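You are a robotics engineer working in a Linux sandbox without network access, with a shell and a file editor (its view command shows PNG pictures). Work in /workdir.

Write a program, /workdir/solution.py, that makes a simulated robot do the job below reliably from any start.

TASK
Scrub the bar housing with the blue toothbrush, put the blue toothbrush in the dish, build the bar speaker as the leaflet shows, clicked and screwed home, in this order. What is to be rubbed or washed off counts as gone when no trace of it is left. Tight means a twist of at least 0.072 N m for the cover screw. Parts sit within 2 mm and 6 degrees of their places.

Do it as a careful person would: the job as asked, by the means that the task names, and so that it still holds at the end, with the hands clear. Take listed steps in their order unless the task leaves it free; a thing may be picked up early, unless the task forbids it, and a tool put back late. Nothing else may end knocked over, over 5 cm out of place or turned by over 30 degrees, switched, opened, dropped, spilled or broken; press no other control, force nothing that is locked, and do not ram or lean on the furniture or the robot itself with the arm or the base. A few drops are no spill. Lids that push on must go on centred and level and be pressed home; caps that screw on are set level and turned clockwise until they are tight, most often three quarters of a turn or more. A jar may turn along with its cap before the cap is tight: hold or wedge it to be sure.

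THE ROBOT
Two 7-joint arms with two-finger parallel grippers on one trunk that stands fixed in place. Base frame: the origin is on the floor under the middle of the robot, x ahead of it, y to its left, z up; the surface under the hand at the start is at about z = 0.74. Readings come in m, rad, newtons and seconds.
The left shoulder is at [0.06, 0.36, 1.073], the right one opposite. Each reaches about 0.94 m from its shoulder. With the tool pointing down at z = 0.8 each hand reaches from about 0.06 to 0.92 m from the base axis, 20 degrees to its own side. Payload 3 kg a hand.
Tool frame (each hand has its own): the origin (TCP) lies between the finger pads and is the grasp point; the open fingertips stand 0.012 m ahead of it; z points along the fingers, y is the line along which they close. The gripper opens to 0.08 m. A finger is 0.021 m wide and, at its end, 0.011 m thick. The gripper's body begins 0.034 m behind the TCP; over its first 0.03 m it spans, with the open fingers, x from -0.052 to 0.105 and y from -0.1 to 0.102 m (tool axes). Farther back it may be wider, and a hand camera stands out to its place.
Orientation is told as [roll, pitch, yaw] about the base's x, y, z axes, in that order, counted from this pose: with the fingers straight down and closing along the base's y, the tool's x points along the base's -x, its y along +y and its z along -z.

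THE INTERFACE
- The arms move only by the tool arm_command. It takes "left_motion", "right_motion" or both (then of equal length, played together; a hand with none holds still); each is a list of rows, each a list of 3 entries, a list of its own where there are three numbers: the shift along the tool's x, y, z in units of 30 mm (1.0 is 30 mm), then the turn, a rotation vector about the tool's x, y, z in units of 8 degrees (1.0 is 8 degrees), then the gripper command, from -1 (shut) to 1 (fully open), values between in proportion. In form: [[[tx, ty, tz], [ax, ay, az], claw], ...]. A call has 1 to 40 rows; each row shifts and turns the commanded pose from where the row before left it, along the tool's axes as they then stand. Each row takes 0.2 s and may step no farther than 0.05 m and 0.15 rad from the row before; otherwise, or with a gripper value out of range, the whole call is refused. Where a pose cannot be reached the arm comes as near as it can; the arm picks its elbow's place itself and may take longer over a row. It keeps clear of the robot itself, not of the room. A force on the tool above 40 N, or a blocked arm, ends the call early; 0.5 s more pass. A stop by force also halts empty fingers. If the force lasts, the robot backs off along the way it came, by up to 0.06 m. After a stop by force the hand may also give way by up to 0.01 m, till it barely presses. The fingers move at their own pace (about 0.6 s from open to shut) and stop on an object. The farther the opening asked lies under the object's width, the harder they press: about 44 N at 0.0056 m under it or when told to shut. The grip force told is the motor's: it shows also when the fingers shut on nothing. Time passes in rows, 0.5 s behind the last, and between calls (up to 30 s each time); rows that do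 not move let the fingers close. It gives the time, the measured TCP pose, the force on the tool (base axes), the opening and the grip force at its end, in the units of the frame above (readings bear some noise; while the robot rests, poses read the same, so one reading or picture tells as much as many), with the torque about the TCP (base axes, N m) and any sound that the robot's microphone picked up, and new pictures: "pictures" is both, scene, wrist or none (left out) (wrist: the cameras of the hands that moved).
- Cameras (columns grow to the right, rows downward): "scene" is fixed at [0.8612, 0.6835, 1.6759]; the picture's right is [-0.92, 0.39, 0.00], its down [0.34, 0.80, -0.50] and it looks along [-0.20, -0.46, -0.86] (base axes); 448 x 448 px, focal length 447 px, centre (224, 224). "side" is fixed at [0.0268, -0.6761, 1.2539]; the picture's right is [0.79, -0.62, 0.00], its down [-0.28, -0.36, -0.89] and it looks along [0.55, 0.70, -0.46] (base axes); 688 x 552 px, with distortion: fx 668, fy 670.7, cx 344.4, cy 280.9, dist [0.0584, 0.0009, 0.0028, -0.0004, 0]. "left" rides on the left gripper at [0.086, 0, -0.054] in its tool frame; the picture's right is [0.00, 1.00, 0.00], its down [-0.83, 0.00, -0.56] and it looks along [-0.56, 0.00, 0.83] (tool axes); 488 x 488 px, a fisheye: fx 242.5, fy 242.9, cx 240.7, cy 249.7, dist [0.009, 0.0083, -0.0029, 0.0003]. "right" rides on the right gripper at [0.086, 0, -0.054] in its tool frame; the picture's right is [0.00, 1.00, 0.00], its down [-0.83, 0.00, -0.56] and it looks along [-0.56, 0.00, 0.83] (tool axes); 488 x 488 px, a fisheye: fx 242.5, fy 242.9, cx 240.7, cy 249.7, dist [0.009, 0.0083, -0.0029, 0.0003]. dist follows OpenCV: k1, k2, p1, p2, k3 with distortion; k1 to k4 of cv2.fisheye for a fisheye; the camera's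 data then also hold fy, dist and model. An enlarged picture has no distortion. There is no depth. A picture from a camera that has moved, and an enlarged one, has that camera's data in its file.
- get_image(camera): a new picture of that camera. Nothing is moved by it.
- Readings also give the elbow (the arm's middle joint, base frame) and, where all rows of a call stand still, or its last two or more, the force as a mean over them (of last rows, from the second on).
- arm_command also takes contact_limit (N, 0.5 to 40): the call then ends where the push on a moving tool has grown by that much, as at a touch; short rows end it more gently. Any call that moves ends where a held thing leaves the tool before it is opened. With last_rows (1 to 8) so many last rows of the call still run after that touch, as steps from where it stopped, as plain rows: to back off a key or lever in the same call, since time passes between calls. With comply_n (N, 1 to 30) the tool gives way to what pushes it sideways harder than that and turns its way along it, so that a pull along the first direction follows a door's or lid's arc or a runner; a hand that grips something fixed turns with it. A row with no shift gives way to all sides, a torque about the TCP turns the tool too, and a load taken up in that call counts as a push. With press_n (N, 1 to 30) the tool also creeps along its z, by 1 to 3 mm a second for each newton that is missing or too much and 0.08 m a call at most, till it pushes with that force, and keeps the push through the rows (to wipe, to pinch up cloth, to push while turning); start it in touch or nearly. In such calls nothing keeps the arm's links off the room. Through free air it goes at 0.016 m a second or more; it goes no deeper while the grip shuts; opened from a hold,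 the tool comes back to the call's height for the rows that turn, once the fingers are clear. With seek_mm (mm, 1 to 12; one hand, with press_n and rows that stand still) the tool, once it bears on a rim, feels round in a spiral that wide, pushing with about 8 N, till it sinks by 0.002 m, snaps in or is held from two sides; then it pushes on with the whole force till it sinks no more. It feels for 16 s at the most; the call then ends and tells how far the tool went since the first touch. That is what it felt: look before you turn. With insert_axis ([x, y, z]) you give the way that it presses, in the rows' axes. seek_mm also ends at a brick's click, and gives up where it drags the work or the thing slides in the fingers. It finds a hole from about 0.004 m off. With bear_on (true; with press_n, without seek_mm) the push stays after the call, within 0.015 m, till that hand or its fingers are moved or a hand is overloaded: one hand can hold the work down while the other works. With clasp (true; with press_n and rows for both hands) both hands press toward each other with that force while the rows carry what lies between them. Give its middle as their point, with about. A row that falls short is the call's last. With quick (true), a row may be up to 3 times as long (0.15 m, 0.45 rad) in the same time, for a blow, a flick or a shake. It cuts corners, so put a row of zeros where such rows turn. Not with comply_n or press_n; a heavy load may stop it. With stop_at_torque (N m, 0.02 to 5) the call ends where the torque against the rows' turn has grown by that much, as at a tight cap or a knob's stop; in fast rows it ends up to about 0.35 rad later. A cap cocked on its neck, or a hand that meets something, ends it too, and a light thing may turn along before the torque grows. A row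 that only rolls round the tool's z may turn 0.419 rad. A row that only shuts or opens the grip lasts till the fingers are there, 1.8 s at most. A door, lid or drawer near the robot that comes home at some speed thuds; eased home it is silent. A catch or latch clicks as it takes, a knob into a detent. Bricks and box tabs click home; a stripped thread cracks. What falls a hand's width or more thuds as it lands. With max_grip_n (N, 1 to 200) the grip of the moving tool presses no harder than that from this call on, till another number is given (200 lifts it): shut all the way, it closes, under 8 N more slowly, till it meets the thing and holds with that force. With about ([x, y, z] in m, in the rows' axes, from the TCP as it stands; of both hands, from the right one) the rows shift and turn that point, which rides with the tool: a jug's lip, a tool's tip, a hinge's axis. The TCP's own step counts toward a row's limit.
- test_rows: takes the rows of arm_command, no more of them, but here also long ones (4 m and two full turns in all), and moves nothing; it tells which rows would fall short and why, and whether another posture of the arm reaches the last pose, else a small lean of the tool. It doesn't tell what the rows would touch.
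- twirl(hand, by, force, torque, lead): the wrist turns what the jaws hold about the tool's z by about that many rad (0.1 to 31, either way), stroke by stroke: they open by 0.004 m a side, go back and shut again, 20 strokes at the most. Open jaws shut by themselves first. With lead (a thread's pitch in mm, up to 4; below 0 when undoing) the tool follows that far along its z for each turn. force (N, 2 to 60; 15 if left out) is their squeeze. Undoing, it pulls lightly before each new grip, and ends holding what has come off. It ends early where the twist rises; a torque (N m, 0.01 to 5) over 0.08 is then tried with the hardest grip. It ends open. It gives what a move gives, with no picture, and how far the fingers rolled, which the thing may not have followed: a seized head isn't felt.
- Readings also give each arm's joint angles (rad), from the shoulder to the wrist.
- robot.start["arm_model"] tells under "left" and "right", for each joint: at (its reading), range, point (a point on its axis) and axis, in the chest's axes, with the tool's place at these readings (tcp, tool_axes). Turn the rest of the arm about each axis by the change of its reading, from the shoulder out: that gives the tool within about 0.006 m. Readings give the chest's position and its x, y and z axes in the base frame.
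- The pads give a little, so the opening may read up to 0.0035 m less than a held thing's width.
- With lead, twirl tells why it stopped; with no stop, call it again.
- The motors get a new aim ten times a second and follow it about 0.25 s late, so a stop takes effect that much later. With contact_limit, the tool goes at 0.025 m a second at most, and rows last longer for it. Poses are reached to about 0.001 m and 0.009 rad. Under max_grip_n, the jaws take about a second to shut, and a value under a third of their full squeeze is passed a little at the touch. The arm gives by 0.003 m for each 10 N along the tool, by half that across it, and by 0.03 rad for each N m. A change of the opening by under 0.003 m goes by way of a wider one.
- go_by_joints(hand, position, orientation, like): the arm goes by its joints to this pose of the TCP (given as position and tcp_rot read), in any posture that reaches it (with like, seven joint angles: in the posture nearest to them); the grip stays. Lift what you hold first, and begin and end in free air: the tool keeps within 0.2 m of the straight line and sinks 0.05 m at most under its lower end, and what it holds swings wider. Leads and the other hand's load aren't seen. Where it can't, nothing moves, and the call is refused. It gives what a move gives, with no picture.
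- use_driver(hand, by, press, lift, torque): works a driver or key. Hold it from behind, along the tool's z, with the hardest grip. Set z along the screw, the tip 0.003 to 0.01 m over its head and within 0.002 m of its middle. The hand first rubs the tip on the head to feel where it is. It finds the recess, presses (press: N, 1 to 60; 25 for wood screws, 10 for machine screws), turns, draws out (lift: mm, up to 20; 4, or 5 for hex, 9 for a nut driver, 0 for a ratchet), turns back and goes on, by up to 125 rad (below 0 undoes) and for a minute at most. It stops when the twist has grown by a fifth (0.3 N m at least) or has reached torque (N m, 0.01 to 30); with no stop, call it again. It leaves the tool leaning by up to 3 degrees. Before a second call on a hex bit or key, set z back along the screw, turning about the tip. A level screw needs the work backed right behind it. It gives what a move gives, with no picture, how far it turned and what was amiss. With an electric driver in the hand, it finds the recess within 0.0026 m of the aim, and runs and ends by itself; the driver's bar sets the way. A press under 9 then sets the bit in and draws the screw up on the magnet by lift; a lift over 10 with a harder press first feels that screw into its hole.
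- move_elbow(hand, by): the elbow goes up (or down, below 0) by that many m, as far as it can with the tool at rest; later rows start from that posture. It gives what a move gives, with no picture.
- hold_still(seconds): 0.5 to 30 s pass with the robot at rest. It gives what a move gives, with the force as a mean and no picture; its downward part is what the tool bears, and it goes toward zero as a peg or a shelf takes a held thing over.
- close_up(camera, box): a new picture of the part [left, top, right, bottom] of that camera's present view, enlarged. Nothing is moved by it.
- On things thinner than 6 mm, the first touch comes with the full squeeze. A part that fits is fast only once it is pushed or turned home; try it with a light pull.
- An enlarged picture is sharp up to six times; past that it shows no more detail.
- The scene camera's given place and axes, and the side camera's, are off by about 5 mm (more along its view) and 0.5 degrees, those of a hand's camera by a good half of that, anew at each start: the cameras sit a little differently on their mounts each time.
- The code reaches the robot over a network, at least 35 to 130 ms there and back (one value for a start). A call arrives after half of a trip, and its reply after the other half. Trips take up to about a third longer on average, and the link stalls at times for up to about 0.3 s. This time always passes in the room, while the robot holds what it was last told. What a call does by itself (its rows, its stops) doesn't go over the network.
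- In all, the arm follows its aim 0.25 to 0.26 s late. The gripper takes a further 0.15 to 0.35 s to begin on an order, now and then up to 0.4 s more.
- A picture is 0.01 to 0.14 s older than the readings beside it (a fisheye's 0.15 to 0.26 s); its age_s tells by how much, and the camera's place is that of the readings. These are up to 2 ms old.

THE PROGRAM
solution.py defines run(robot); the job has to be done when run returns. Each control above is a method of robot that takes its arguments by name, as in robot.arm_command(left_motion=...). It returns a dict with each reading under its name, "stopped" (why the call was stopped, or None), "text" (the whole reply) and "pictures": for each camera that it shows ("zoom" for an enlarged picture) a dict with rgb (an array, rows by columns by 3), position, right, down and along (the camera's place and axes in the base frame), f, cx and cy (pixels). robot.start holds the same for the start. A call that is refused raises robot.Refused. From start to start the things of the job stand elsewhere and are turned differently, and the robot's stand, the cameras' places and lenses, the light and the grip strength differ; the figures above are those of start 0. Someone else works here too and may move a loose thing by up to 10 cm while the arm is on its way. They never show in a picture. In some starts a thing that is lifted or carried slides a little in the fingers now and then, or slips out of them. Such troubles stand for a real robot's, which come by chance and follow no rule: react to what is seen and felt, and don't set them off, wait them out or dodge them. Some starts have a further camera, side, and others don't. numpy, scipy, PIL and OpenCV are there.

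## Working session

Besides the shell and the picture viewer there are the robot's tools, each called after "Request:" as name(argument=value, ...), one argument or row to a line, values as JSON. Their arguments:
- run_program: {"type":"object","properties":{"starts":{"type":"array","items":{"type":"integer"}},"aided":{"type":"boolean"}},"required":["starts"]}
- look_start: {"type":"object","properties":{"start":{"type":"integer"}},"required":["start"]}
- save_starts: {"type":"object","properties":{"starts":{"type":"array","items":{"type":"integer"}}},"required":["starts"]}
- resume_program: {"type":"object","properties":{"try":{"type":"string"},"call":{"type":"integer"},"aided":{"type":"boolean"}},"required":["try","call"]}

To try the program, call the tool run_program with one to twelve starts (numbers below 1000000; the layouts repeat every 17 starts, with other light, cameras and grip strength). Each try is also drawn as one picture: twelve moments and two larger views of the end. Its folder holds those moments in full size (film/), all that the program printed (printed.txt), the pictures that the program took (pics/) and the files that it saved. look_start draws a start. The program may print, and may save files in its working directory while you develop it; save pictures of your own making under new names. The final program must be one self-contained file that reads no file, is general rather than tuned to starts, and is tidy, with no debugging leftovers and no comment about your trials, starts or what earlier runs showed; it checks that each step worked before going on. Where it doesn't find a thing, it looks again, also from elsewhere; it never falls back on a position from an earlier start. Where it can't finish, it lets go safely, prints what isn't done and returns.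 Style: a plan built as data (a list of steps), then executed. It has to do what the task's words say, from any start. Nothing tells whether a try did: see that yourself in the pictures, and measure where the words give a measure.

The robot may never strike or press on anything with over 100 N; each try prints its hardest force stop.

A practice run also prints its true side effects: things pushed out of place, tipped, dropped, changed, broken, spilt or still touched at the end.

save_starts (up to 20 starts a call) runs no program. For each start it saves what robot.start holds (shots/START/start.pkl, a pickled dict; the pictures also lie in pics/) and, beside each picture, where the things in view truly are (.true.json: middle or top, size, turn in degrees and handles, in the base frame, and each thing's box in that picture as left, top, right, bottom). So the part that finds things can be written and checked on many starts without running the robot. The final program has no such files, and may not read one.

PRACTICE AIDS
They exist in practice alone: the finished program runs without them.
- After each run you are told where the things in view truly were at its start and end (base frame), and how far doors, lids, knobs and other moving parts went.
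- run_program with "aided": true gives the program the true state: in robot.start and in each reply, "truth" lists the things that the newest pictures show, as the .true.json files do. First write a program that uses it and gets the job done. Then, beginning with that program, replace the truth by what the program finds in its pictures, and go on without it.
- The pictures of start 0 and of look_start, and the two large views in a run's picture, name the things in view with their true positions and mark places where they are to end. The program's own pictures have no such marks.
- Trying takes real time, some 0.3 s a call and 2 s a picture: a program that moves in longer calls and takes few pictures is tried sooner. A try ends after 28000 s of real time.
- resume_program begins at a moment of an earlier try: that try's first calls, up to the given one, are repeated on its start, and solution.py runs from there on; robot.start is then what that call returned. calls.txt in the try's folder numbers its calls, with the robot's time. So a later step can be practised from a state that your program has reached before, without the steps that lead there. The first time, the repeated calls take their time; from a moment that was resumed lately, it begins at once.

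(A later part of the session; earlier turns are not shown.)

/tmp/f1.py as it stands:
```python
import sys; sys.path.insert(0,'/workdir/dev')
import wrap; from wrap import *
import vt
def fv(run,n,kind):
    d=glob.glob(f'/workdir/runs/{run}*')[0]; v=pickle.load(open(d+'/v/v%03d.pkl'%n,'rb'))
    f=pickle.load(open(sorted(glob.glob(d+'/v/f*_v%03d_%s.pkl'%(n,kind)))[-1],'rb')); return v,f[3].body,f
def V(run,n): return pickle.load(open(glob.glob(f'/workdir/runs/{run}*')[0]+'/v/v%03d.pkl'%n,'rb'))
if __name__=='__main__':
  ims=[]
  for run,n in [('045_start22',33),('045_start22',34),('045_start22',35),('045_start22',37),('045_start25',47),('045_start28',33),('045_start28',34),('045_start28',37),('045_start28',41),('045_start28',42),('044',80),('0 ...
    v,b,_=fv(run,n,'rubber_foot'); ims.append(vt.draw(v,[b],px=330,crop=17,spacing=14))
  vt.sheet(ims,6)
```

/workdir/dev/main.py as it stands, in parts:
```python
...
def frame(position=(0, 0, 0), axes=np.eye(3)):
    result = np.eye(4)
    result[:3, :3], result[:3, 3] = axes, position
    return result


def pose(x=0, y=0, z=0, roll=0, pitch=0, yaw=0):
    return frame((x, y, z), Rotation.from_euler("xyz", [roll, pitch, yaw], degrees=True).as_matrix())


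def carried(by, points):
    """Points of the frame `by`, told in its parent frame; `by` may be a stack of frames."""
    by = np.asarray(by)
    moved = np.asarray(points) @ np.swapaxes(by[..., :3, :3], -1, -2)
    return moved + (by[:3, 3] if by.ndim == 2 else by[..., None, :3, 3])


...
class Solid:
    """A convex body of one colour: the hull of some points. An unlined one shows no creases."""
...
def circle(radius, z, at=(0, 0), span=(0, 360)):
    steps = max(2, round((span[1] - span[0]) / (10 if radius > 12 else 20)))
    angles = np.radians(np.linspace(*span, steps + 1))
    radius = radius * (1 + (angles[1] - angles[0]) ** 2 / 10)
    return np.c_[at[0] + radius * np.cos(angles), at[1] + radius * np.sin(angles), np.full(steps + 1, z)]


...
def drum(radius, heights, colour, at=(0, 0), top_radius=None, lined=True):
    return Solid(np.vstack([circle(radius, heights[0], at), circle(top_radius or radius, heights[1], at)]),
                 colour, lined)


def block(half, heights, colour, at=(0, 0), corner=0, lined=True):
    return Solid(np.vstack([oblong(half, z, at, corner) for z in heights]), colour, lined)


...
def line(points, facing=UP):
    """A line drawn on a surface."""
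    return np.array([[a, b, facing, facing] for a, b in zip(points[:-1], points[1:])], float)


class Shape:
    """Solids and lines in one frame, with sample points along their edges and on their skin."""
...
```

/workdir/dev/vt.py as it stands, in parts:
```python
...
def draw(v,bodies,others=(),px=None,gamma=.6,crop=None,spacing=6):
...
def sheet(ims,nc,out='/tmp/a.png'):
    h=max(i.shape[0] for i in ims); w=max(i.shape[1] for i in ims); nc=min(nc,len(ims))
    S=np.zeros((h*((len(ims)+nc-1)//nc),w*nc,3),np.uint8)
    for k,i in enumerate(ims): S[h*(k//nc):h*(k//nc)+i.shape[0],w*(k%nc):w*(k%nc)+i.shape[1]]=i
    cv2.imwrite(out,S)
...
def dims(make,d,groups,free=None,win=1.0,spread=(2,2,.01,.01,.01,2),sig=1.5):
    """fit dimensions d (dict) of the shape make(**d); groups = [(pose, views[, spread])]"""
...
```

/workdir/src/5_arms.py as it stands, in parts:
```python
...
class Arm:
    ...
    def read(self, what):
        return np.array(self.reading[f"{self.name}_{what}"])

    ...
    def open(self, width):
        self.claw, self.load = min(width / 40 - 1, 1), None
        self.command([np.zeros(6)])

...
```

View /tmp/a.png

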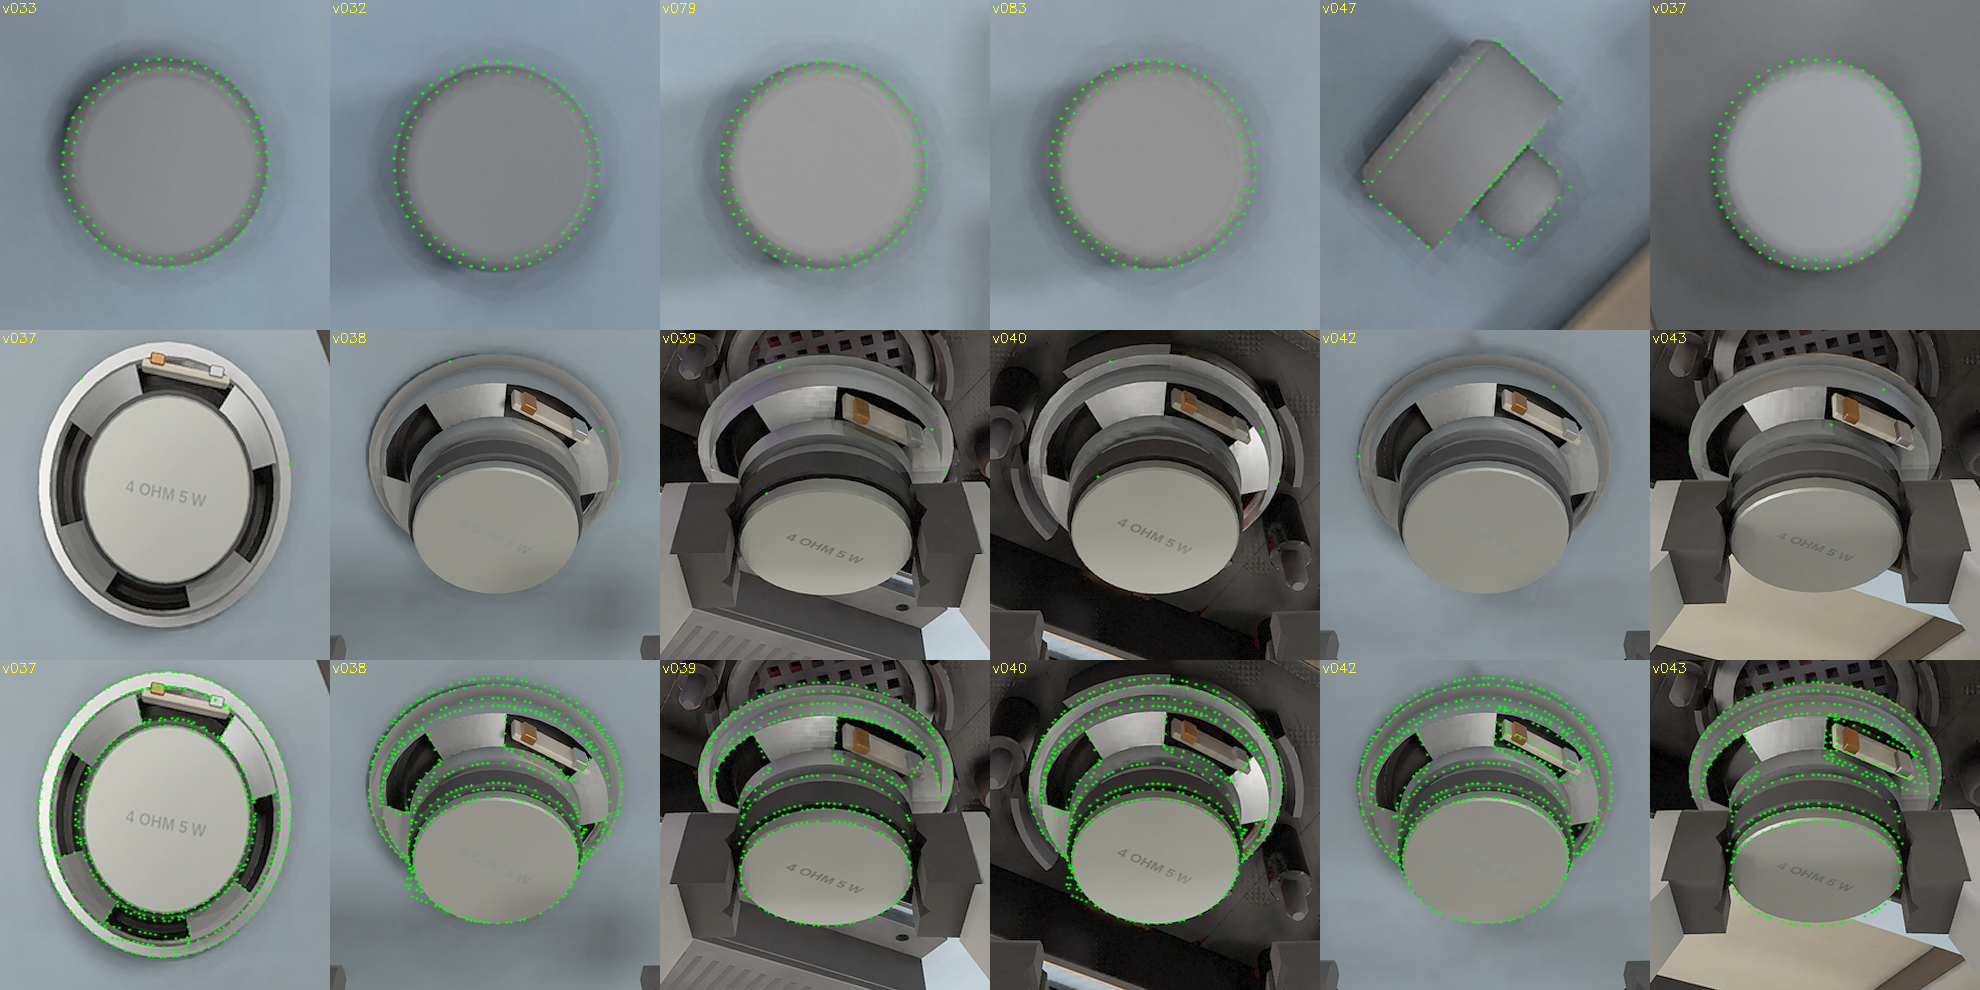

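```bash
cd /workdir; export OMP_NUM_THREADS=1; cat > /tmp/f3.py <<'E'
exec(open('/tmp/f1.py').read().split("if __name__")[0])
def drv(R,h,wr0,wz0,wr1,wz1,wa,mr,m0,m1,pr,p1,pc,tx,tw,t1,R2):
    window = np.vstack([circle(wr0, wz0, span=(-wa,wa)), circle(wr1, wz1, span=(-wa,wa))[::-1]])
    windows = [carried(pose(yaw=yaw), window) for yaw in (0, 90, 180, 270)]
    return Shape(drum(R, (0, h), "white"), drum(R2, (h, wz0), "steel",lined=False),
                 drum(wr0-.1, (wz0, wz1-.1), "steel", top_radius=wr1-.3, lined=False),
                 *(Solid(np.vstack([c, c - UP*.2]), "dark") for c in windows),
                 drum(mr, (wz1-.1, m0), "steel", lined=False), drum(mr, (m0, m1), "dark"),
                 drum(pr, (m1, p1), "white"), block((1.2, tw), (10, t1), "white", (tx, 0)))
G=[]
for ns in [(37,38),(41,42)]:
    v,b,_=fv('043',ns[-1],'driver'); G.append((b.pose,[V('043',n) for n in ns]))
d=dict(R=29,h=3.1,wr0=25.6,wz0=6.8,wr1=19.6,wz1=12.6,wa=24.9,mr=18,m0=15.7,m1=22.8,pr=16.7,p1=25.8,pc=0,tx=23.3,tw=9.5,t1=17,R2=25.9)
res=vt.dims(drv,d,G,free=[k for k in d if k not in('wa','pc')],win=.7,sig=.5); ims=[vt.draw(v,[b],px=640,crop=33,spacing=12) for b,vs in res for v in vs]
v,b,_=fv('043',43,'driver'); ims.append(vt.draw(v,[b],px=640,crop=33,spacing=1000))
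v,b,_=fv('043',39,'driver'); ims.append(vt.draw(v,[b],px=640,crop=33,spacing=1000))
vt.sheet(ims,3)
E
python3 /tmp/f3.py; W=200 dev/lgm 043 7 8 | grep -v "pic " | head -60
```

```text
R=28.95(0.03), h=3.07(0.13), wr0=25.13(0.05), wz0=8.49(0.14), wr1=19.16(0.14), wz1=10.86(0.19), mr=17.96(0.04), m0=16.28(0.19), m1=23.13(0.12), pr=16.61(0.03), p1=25.81(0.09), tx=22.89(0.08), tw=8.85(0.20), t1=16.95(0.22), R2=24.92(0.18) | support 0.73 [723.9  572.16   0.08  -0.01   0.02 -40.18] [666.48 408.07   0.06  -0.01  -0.03 120.09]
 164 295 173 STEP 7 fit the driver
 165 301 177 . arm r 24 [ 352.8 -648.3 313.3] [-0.1 0.1 0.1] F [ 0.2 -0.2 -0.3] o17.7 
 166 304 181 . arm l 15 [792.3 529.3 117.1] [ -0.3 7.7 -30.1] F [-0.1 0.7 -0.4] o60.4 
 168 306 185 search driver | [723.9 572.2 0.3 -0.1 0.1 -40.2] e0.75 c0.92 q0.63 v037
 168 306 186 grasp driver left [-0. -0. 26.8 0. -0. 30. ] open 46 cost 0.5
 169 309 188 . arm l 1 [792.2 529.4 117.4] [ -0.2 7.7 -30.1] F [ 0.2 -0.6 -0.1] o46.5 
 170 311 189 . arm l 4 [721.8 571.9 69.7] [ -0.2 0.2 -10.2] F [-0.3 0.8 -0.3] o46.5 
 172 312 192 fit driver [723.9 572.2 0.1 -0. 0. -40.2] d [ 0.1 -0. -0.2 0. -0.1 -0. ] e0.62 c0.80 o1.00 n6693 v037 v038
 173 314 193 . arm l 1 [725.2 571.7 57.2] [ -0.2 0.2 -10.3] F [-0.4 0.2 0.3] o46.5 
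 174 316 195 . arm l 7 conta=4 [723.6 573.9 26.5] [ -0.2 0.2 -10.3] F [-0.3 0.3 0.6] o46.5 
 175 317 196 . arm l 1 [724.6 571.4 26.9] [ -0.2 0.2 -10.3] F [-0.8 0.5 0.4] o46.5 
 176 318 198 . arm l 1 [724.5 571.6 26.9] [ -0.2 0.2 -10.3] F [-0.4 0.1 0.5] o34.5 
 178 323 203 . arm l 16 [514.2 190. 83.1] [ 0. 0.5 29.8] F [ 0.4 1.2 -1.2] o34.5 
 179 325 204 . arm l 3 conta=6 [518. 187.3 70.7] [-0.3 0.3 29.8] F [-0.6 0.1 -0.9] o34.5 
 181 326 208 fit driver [519.8 188.4 43. 0.1 -0.6 -0.3] d [ 2.5 1.6 -1.2 0.4 -0.5 -0.1] e0.56 c0.60 o0.85 n2619 v039
 181 326 208 fit housing [516.3 69.7 -0. 0. -0. -0.1] d [-0.2 0.1 -0. -0. 0. -0.1] e0.56 c0.90 o1.00 n2440 v039
 182 328 209 . arm l 2 [515.5 186.2 71.6] [-0.3 1. 29.8] F [ 0.7 0.4 -1.3] o34.5 
 183 329 211 . arm l 6 conta=3 [516.4 186.3 54.6] [-0.2 1. 29.8] F [-1.1 -0.5 -0.9] o34.5 
 184 331 213 . arm l 6 conta=3 [515.8 186.4 47.2] [-0.3 1. 29.8] F [ 0. -0.8 -1. ] o34.5 TOUCH
 185 333 217 . arm l 8 press=3 [515.2 186.8 45.4] [-0.2 0.8 29.8] F [-1.1 0.6 3.7] o34.5 
 187 335 220 . arm l 1 [515.3 186.8 45.5] [-0.3 0.9 29.8] F [0.2 1.1 0.4] o34.5 
 188 336 222 . arm l 1 [515.1 186.3 45.5] [-0.3 0.9 29.8] F [-0.4 0.3 -0.7] o38.0 
 189 337 223 . arm l 1 [515.2 187.4 79.4] [-0.2 0.9 29.8] F [ 0.2 0.2 -0.9] o38.0 
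 191 339 225 fit housing [515.2 68.8 -0. 0. -0. 0.2] d [-1.1 -0.9 -0. -0. -0. 0.2] e0.61 c0.89 o1.00 n3482 v040
 191 339 225 fit driver [515. 186.5 17.8 0.1 0. -0.3] d [ 0.2 -0.2 0. 0. 0.1 -0.4] e0.57 c0.77 o1.00 n3075 v040
 191 339 225 STEP 8 fit the driver
 192 341 227 . arm l 8 [723.9 407.9 100.6] [ 0.1 24.1 0.3] F [-0.1 0.1 0.5] o38.0 
 194 343 232 search driver | [666.5 408.1 0.1 0. -0. 120. ] e0.79 c0.92 q0.65 v041
 194 343 232 grasp driver left [ 0. 0. 26.8 0. -0. -150. ] open 46 cost 0.4
 195 346 234 . arm l 1 [724.6 406.8 100.8] [ 0.1 24.1 0.1] F [0.6 0.4 0.3] o45.7 
 196 349 236 . arm l 9 [665.3 407.7 67.5] [ -0.3 0.1 -30. ] F [-0.5 -0.6 -0.3] o45.7 
 198 350 239 fit driver [666.6 408. 0.1 -0. -0. 120.1] d [ 0. -0.1 0. 0. -0. 0.1] e0.63 c0.82 o1.00 n7181 v041 v042
 199 352 240 . arm l 1 [667.1 408.1 56.9] [ -0.3 0.2 -30. ] F [ 0.7 -0.1 0. ] o45.7 
 200 354 242 . arm l 7 conta=4 [668. 409.1 25.6] [ -0.3 0.2 -29.9] F [-0.5 -0.7 -0.4] o45.7 
 201 355 243 . arm l 1 [666.6 408.3 27.1] [ -0.3 0.1 -30. ] F [0.2 0.3 0.1] o45.7 
 202 356 245 . arm l 1 [666.3 407.8 27. ] [ 0.2 0.2 -30. ] F [ 0.2 -0.6 -0.2] o34.7 
 204 362 251 . arm l 19 [515.9 -50.9 81.2] [ 0. 0. -149.7] F [-0.3 0.3 -1.4] o34.7 
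 205 363 252 . arm l 2 conta=6 [515.4 -49.2 72.2] [ 0.1 0. -149.6] F [ 0.4 0.3 -1. ] o34.7 
 207 364 255 fit driver [513.6 -50.3 45.1 -0.4 1.1 0.2] d [-1.7 -1.1 -0.1 -0.4 1.1 -0.2] e0.51 c0.72 o1.00 n2859 v043
 207 364 255 fit housing [515.4 68.5 -0. 0. -0. 0.3] d [ 0.2 -0.2 0. -0. 0. 0.1] e0.57 c0.71 o1.00 n2261 v043
 208 366 257 . arm l 2 [517.3 -48.8 72.7] [ 0.2 1.2 -149.6] F [-0.4 1.4 -0.8] o34.7 
 209 368 259 . arm l 7 conta=3 [517.3 -47.9 53.9] [ 0.2 1.2 -149.6] F [ 0.3 0.9 -1. ] o34.7 
 210 369 261 . arm l 6 conta=3 [517. -48.3 49.1] [ 0.2 1.2 -149.6] F [-1.3 -0.4 0.1] o34.7 TOUCH
 211 372 265 . arm l 8 press=3 [517. -49. 47.6] [ 0.3 1.2 -149.6] F [-1. -2. 1.2] o34.7 
 213 373 269 . arm l 1 [516.9 -48.9 47.5] [ 0.3 1.2 -149.6] F [-3.2 -1.7 2. ] o34.7 
 214 374 271 . arm l 1 [517.1 -48.2 56.5] [ 0.2 1.2 -149.6] F [-0.5 0.1 -1.3] o34.7 
 215 376 273 . arm l 5 [518.1 -49.2 81.6] [ -0.1 1.5 -149.1] F [ 0.3 -0.8 -1.4] o34.7 
 216 377 274 . arm l 2 conta=6 [517.4 -48.8 71.3] [ -0.1 1.5 -149.1] F [ 0.4 0.3 -0.3] o34.7 
 218 378 277 fit driver [516.1 -49.5 44.2 0.5 -0.1 0.7] d [-0.1 -0. -0.1 0.1 0. -0. ] e0.52 c0.71 o1.00 n2849 v044
 218 378 277 fit housing [515.9 68.5 -0. 0. -0. 0.3] d [ 0.4 -0. 0. 0. 0. 0.1] e0.55 c0.75 o1.00 n2190 v044
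 219 380 278 . arm l 2 [517.6 -48.8 71.7] [ -0.1 1.5 -149.1] F [ 0.3 -0.8 -0.8] o34.7 
 220 382 280 . arm l 7 conta=3 [518.1 -47.5 53.7] [ -0.1 1.5 -149.1] F [ 0.7 -0.5 0.3] o34.7 
 221 383 283 . arm l 6 conta=3 [517.4 -48.7 48.5] [ -0.1 1.5 -149.1] F [-0.1 -1.4 -0.6] o34.7 TOUCH
 222 386 287 . arm l 8 press=3 [517. -48.9 47.9] [ 0. 1.6 -149.1] F [-2.5 -1.6 1.9] o34.7 
 224 387 290 . arm l 1 [516.8 -48.9 47.8] [ -0.1 1.6 -149.1] F [-0.9 -0.8 0.3] o34.7 
 225 388 291 . arm l 1 [516.6 -49.6 57.8] [ -0.1 1.5 -149.1] F [-0.4 -1.3 0.1] o34.7 
 226 390 293 . arm l 5 [518.3 -48.6 82.2] [ 0.1 1.1 -149.6] F [ 0.2 -0.2 -1.2] o34.7 
 227 391 295 . arm l 3 conta=6 [518.6 -47.9 71.6] [ 0.2 1.1 -149.6] F [ 0.2 0.6 -1. ] o34.7 
 229 393 298 fit driver [517.3 -48.9 44.6 0.2 -0. 0.3] d [-0. -0. -0.1 0.1 -0.1 0.1] e0.52 c0.66 o1.00 n2849 v045
 229 393 298 fit housing [515.4 68.5 -0. 0. -0. 0.4] d [-0.4 0. 0. -0. 0. 0.1] e0.55 c0.74 o1.00 n2181 v045
```

View /tmp/a.png

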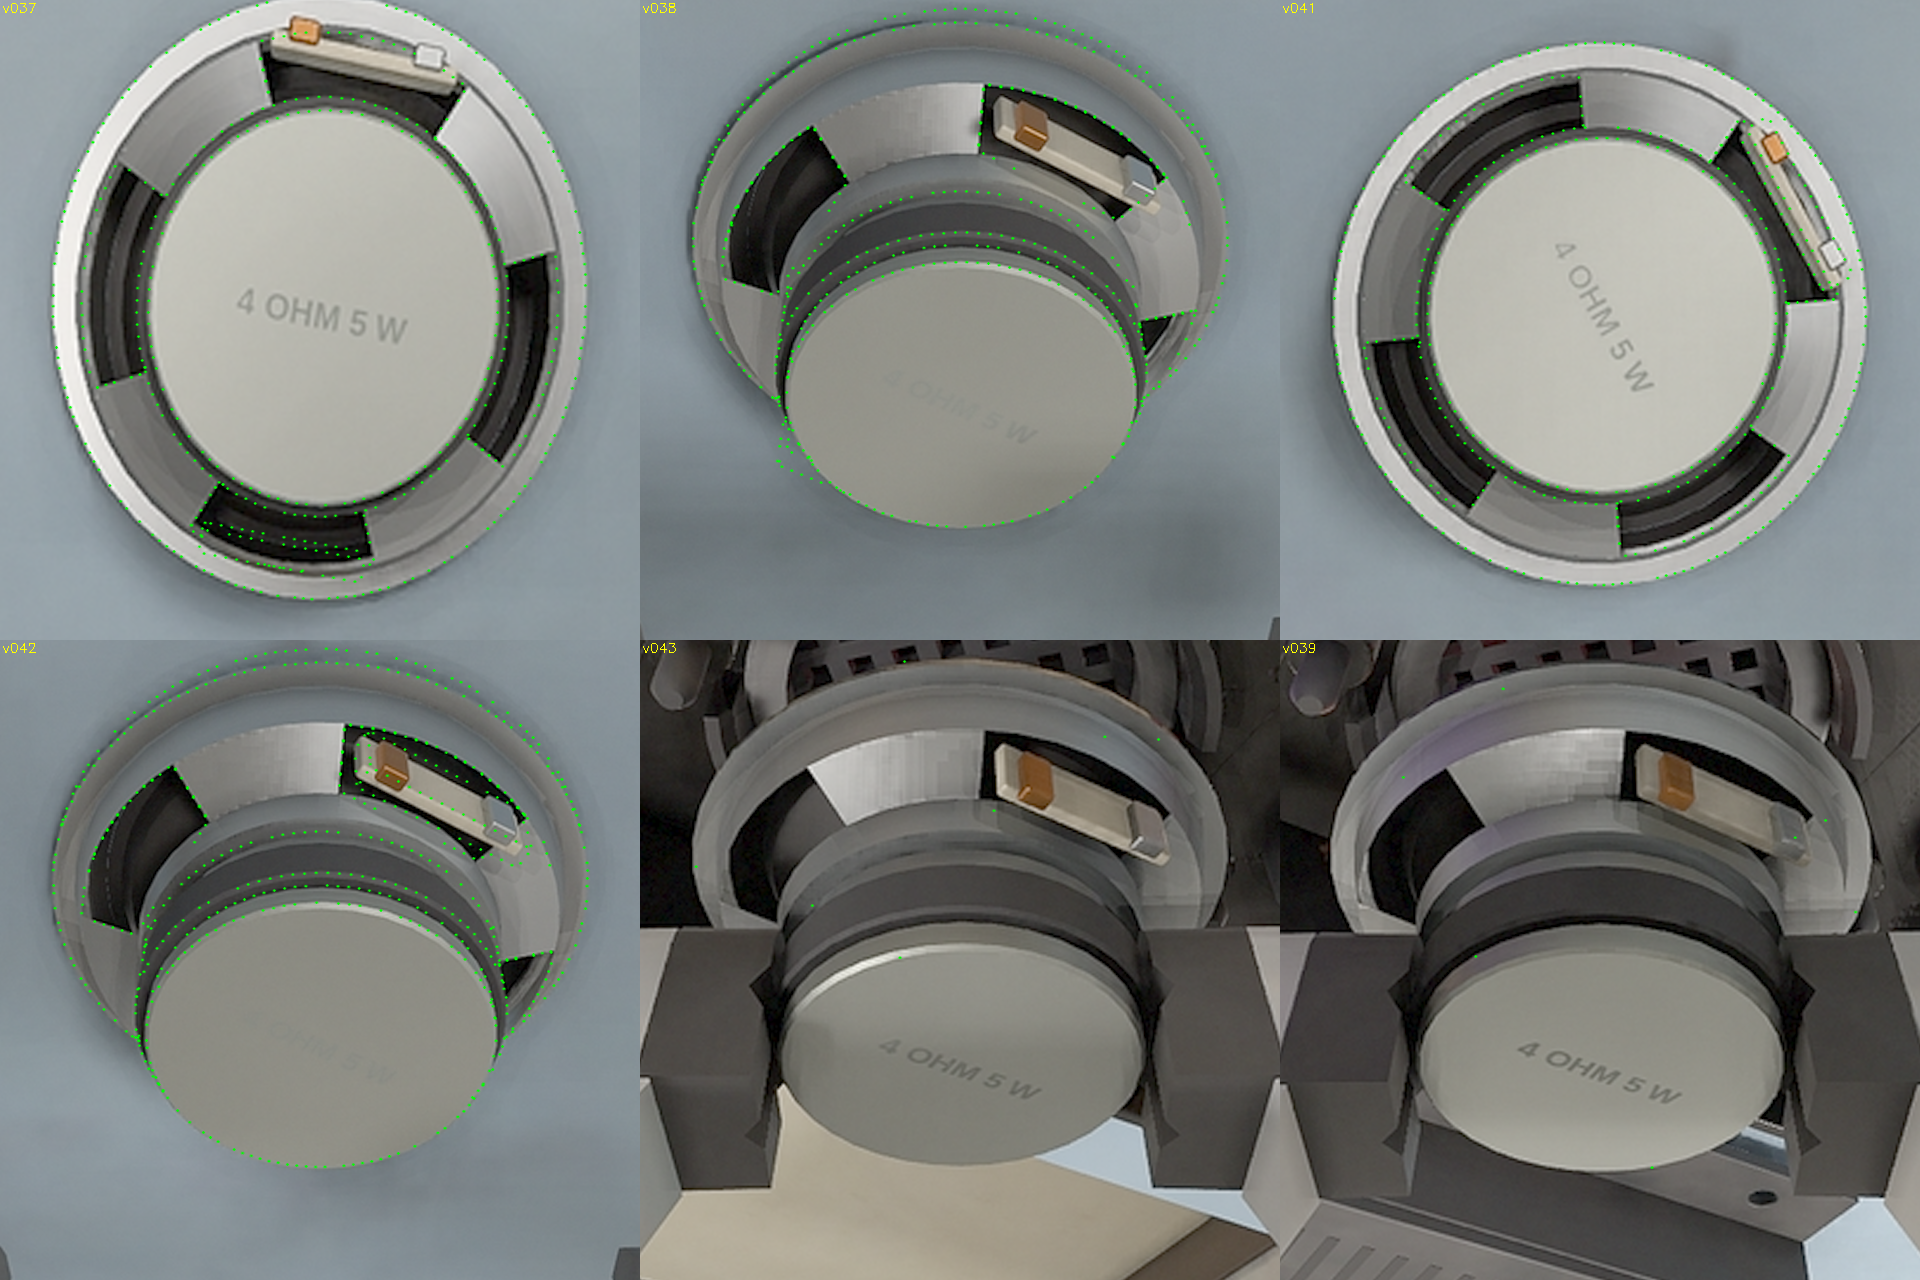

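```bash
cd /workdir; export OMP_NUM_THREADS=1; cat > /tmp/f3.py <<'E'
exec(open('/tmp/f1.py').read().split("if __name__")[0])
def drv(R,z0,h,wr0,wz0,wr1,wz1,wa,mr,m0,m1,pr,p1,tx,tw,t1,R2,pt,pz):
    window = np.vstack([circle(wr0, wz0, span=(-wa,wa)), circle(wr1, wz1, span=(-wa,wa))[::-1]])
    windows = [carried(pose(yaw=yaw), window) for yaw in (0, 90, 180, 270)]
    return Shape(drum(R, (z0, h), "white",lined=False), drum(R2, (0, wz0-.3), "steel",lined=False),
                 drum(wr0-.1, (wz0-.3, wz1-.2), "steel", top_radius=wr1-.3, lined=False),
                 *(Solid(np.vstack([c, c - UP*.2]), "dark") for c in windows),
                 drum(mr, (wz1-.2, m0), "steel", lined=False), drum(mr, (m0, m1), "dark",lined=False),
                 drum(pr, (m1, p1), "white",lined=False), line(circle(pr+.05,m1+.01)), block((1.2, tw), (pz, t1), "white", (tx, 0)))
G=[]
for ns,yaw in [((37,38),180),((41,42),0)]:
    v,b,_=fv('043',ns[-1],'driver'); G.append((b.pose@pose(yaw=yaw),[V('043',n) for n in ns]))
v,b,_=fv('043',39,'driver'); G.append((b.pose@pose(yaw=180),[v],(1,1,1,.3,.3,2)))
v,b,_=fv('043',40,'driver'); G.append((b.pose@pose(yaw=180),[v],(1,1,.1,.1,.1,2)))
v,b,_=fv('043',43,'driver'); G.append((frame((1.7,1.1,0))@b.pose,[v],(1,1,1,.3,.3,2)))
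d=dict(R=29,z0=1.6,h=3.1,wr0=25.3,wz0=7.5,wr1=19.3,wz1=12,wa=24.9,mr=18,m0=16.3,m1=23,pr=16.7,p1=25.8,tx=23,tw=9.2,t1=17,R2=25.7,pt=0,pz=10)
res=vt.dims(drv,d,G,free=[k for k in d if k not in('wa','pt','m0')],win=.9,sig=.4); ims=[vt.draw(v,[b],px=490,crop=33,spacing=10) for b,vs in res for v in vs]
vt.sheet(ims,4)
E
python3 /tmp/f3.py
```

```text
R=28.91(0.18), z0=1.60(0.40), h=3.10(0.40), wr0=25.16(0.05), wz0=8.50(0.13), wr1=19.50(0.10), wz1=10.62(0.16), mr=17.94(0.09), m1=23.71(0.14), pr=16.66(0.05), p1=25.80(0.40), tx=22.85(0.08), tw=9.59(0.13), t1=16.89(0.14), R2=24.86(0.13), pz=10.85(0.17) | support 0.75 [723.94 572.14   0.08   0.01  -0.03 139.77] [666.48 408.04   0.06  -0.01  -0.03 120.07] [ 517.6   187.24   44.01    0.01    0.19 -179.99] [514.69 186.34  17.79  -0.09  -0.08 179.97] [515.45 -49.29  45.89  -0.39   1.14   0.35]
```

View /tmp/a.png

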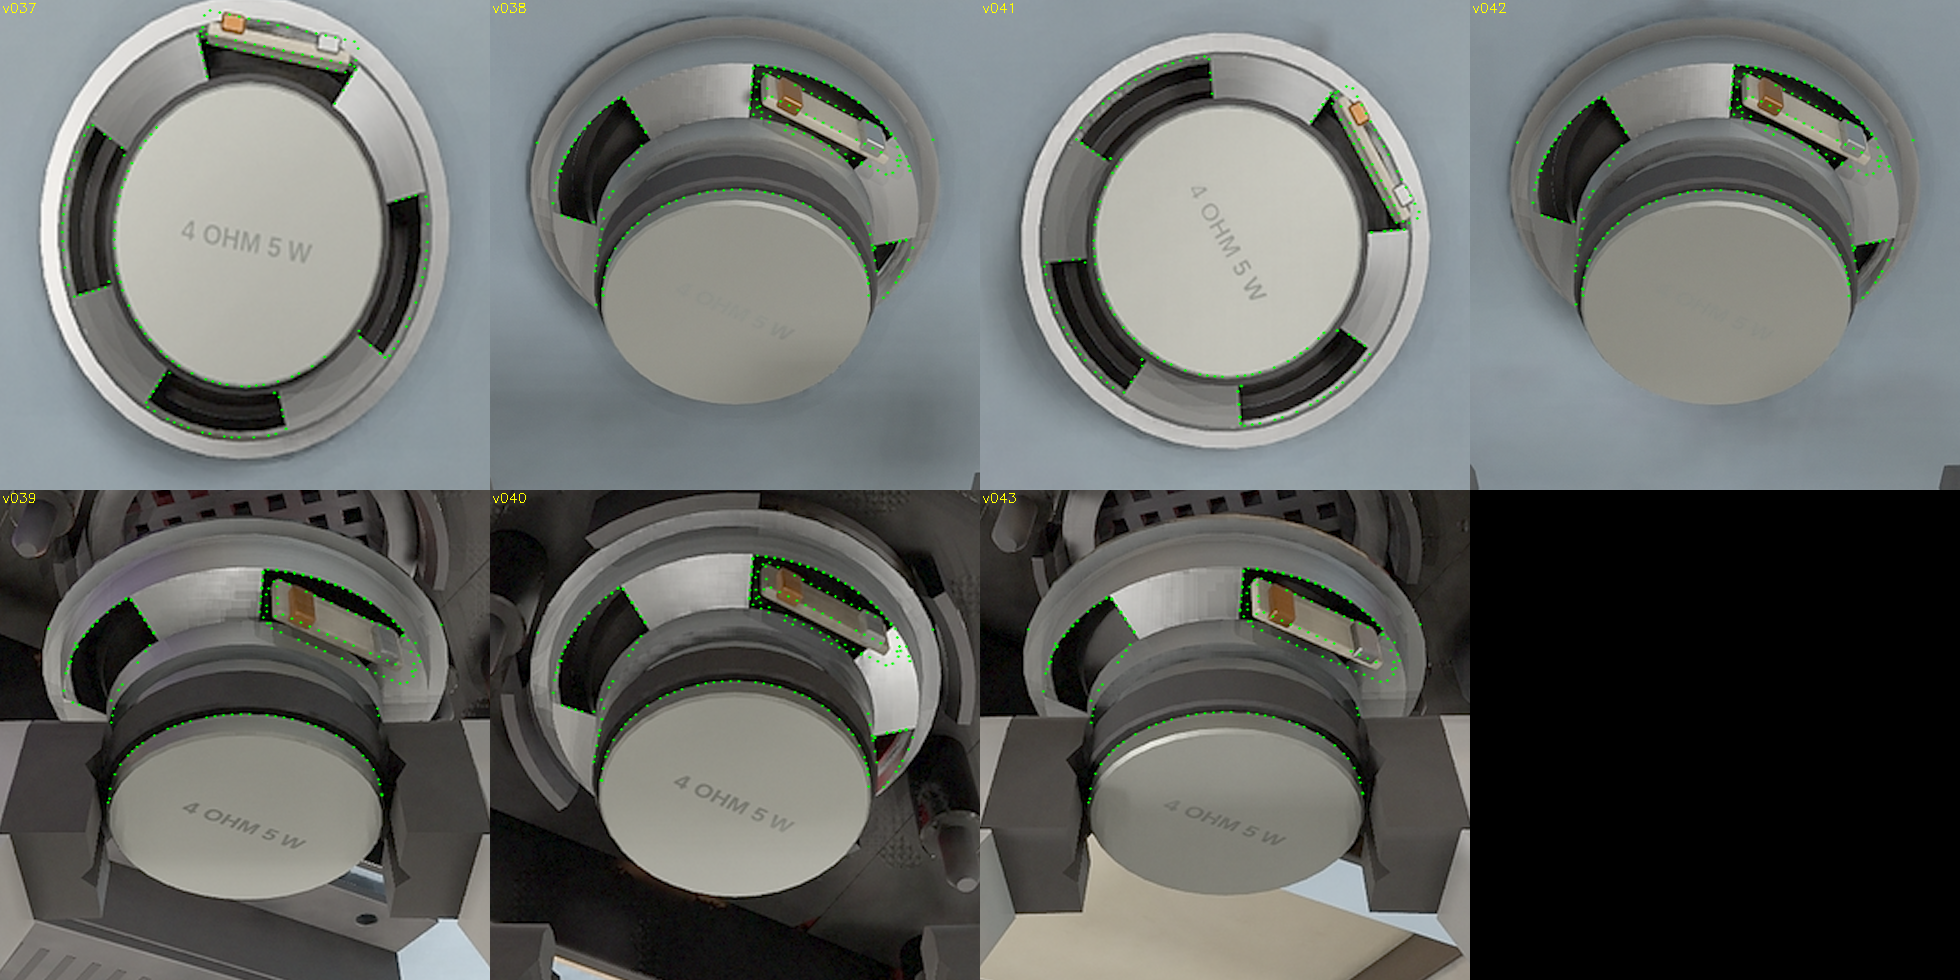

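```bash
cd /workdir; export OMP_NUM_THREADS=1; python3 - <<'E'
s=open('/tmp/f3.py').read()
s=s.replace('drum(R, (z0, h), "white",lined=False)','drum(R, (h-.2, h), "white")').replace('drum(pr, (m1, p1), "white",lined=False), line(circle(pr+.05,m1+.01))','drum(pr, (m1, p1), "white")').replace("h=3.1,wr0=25.3,wz0=7.5,wr1=19.3,wz1=12","h=2.8,wr0=25.2,wz0=8.4,wr1=19.5,wz1=10.7").replace("m1=23,","m1=23.6,").replace("tw=9.2","tw=9").replace("('wa','pt','m0')","('wa','pt','m0','z0')").replace("R2=25.7","R2=25")
open('/tmp/f3.py','w').write(s)
E
python3 /tmp/f3.py
```

```text
R=28.96(0.03), h=3.17(0.09), wr0=25.15(0.05), wz0=8.56(0.12), wr1=20.00(0.08), wz1=10.23(0.15), mr=17.92(0.09), m1=23.61(0.10), pr=16.63(0.03), p1=25.88(0.07), tx=22.81(0.07), tw=9.39(0.14), t1=16.84(0.14), R2=24.79(0.12), pz=10.78(0.17) | support 0.76 [723.89 572.16   0.08   0.01  -0.02 139.79] [666.45 408.07   0.05  -0.01  -0.02 120.09] [517.46 187.08  44.37   0.07   0.39 179.82] [514.63 186.26  18.15  -0.15   0.13 179.89] [515.65 -49.16  45.58   0.     0.42   0.43]
```

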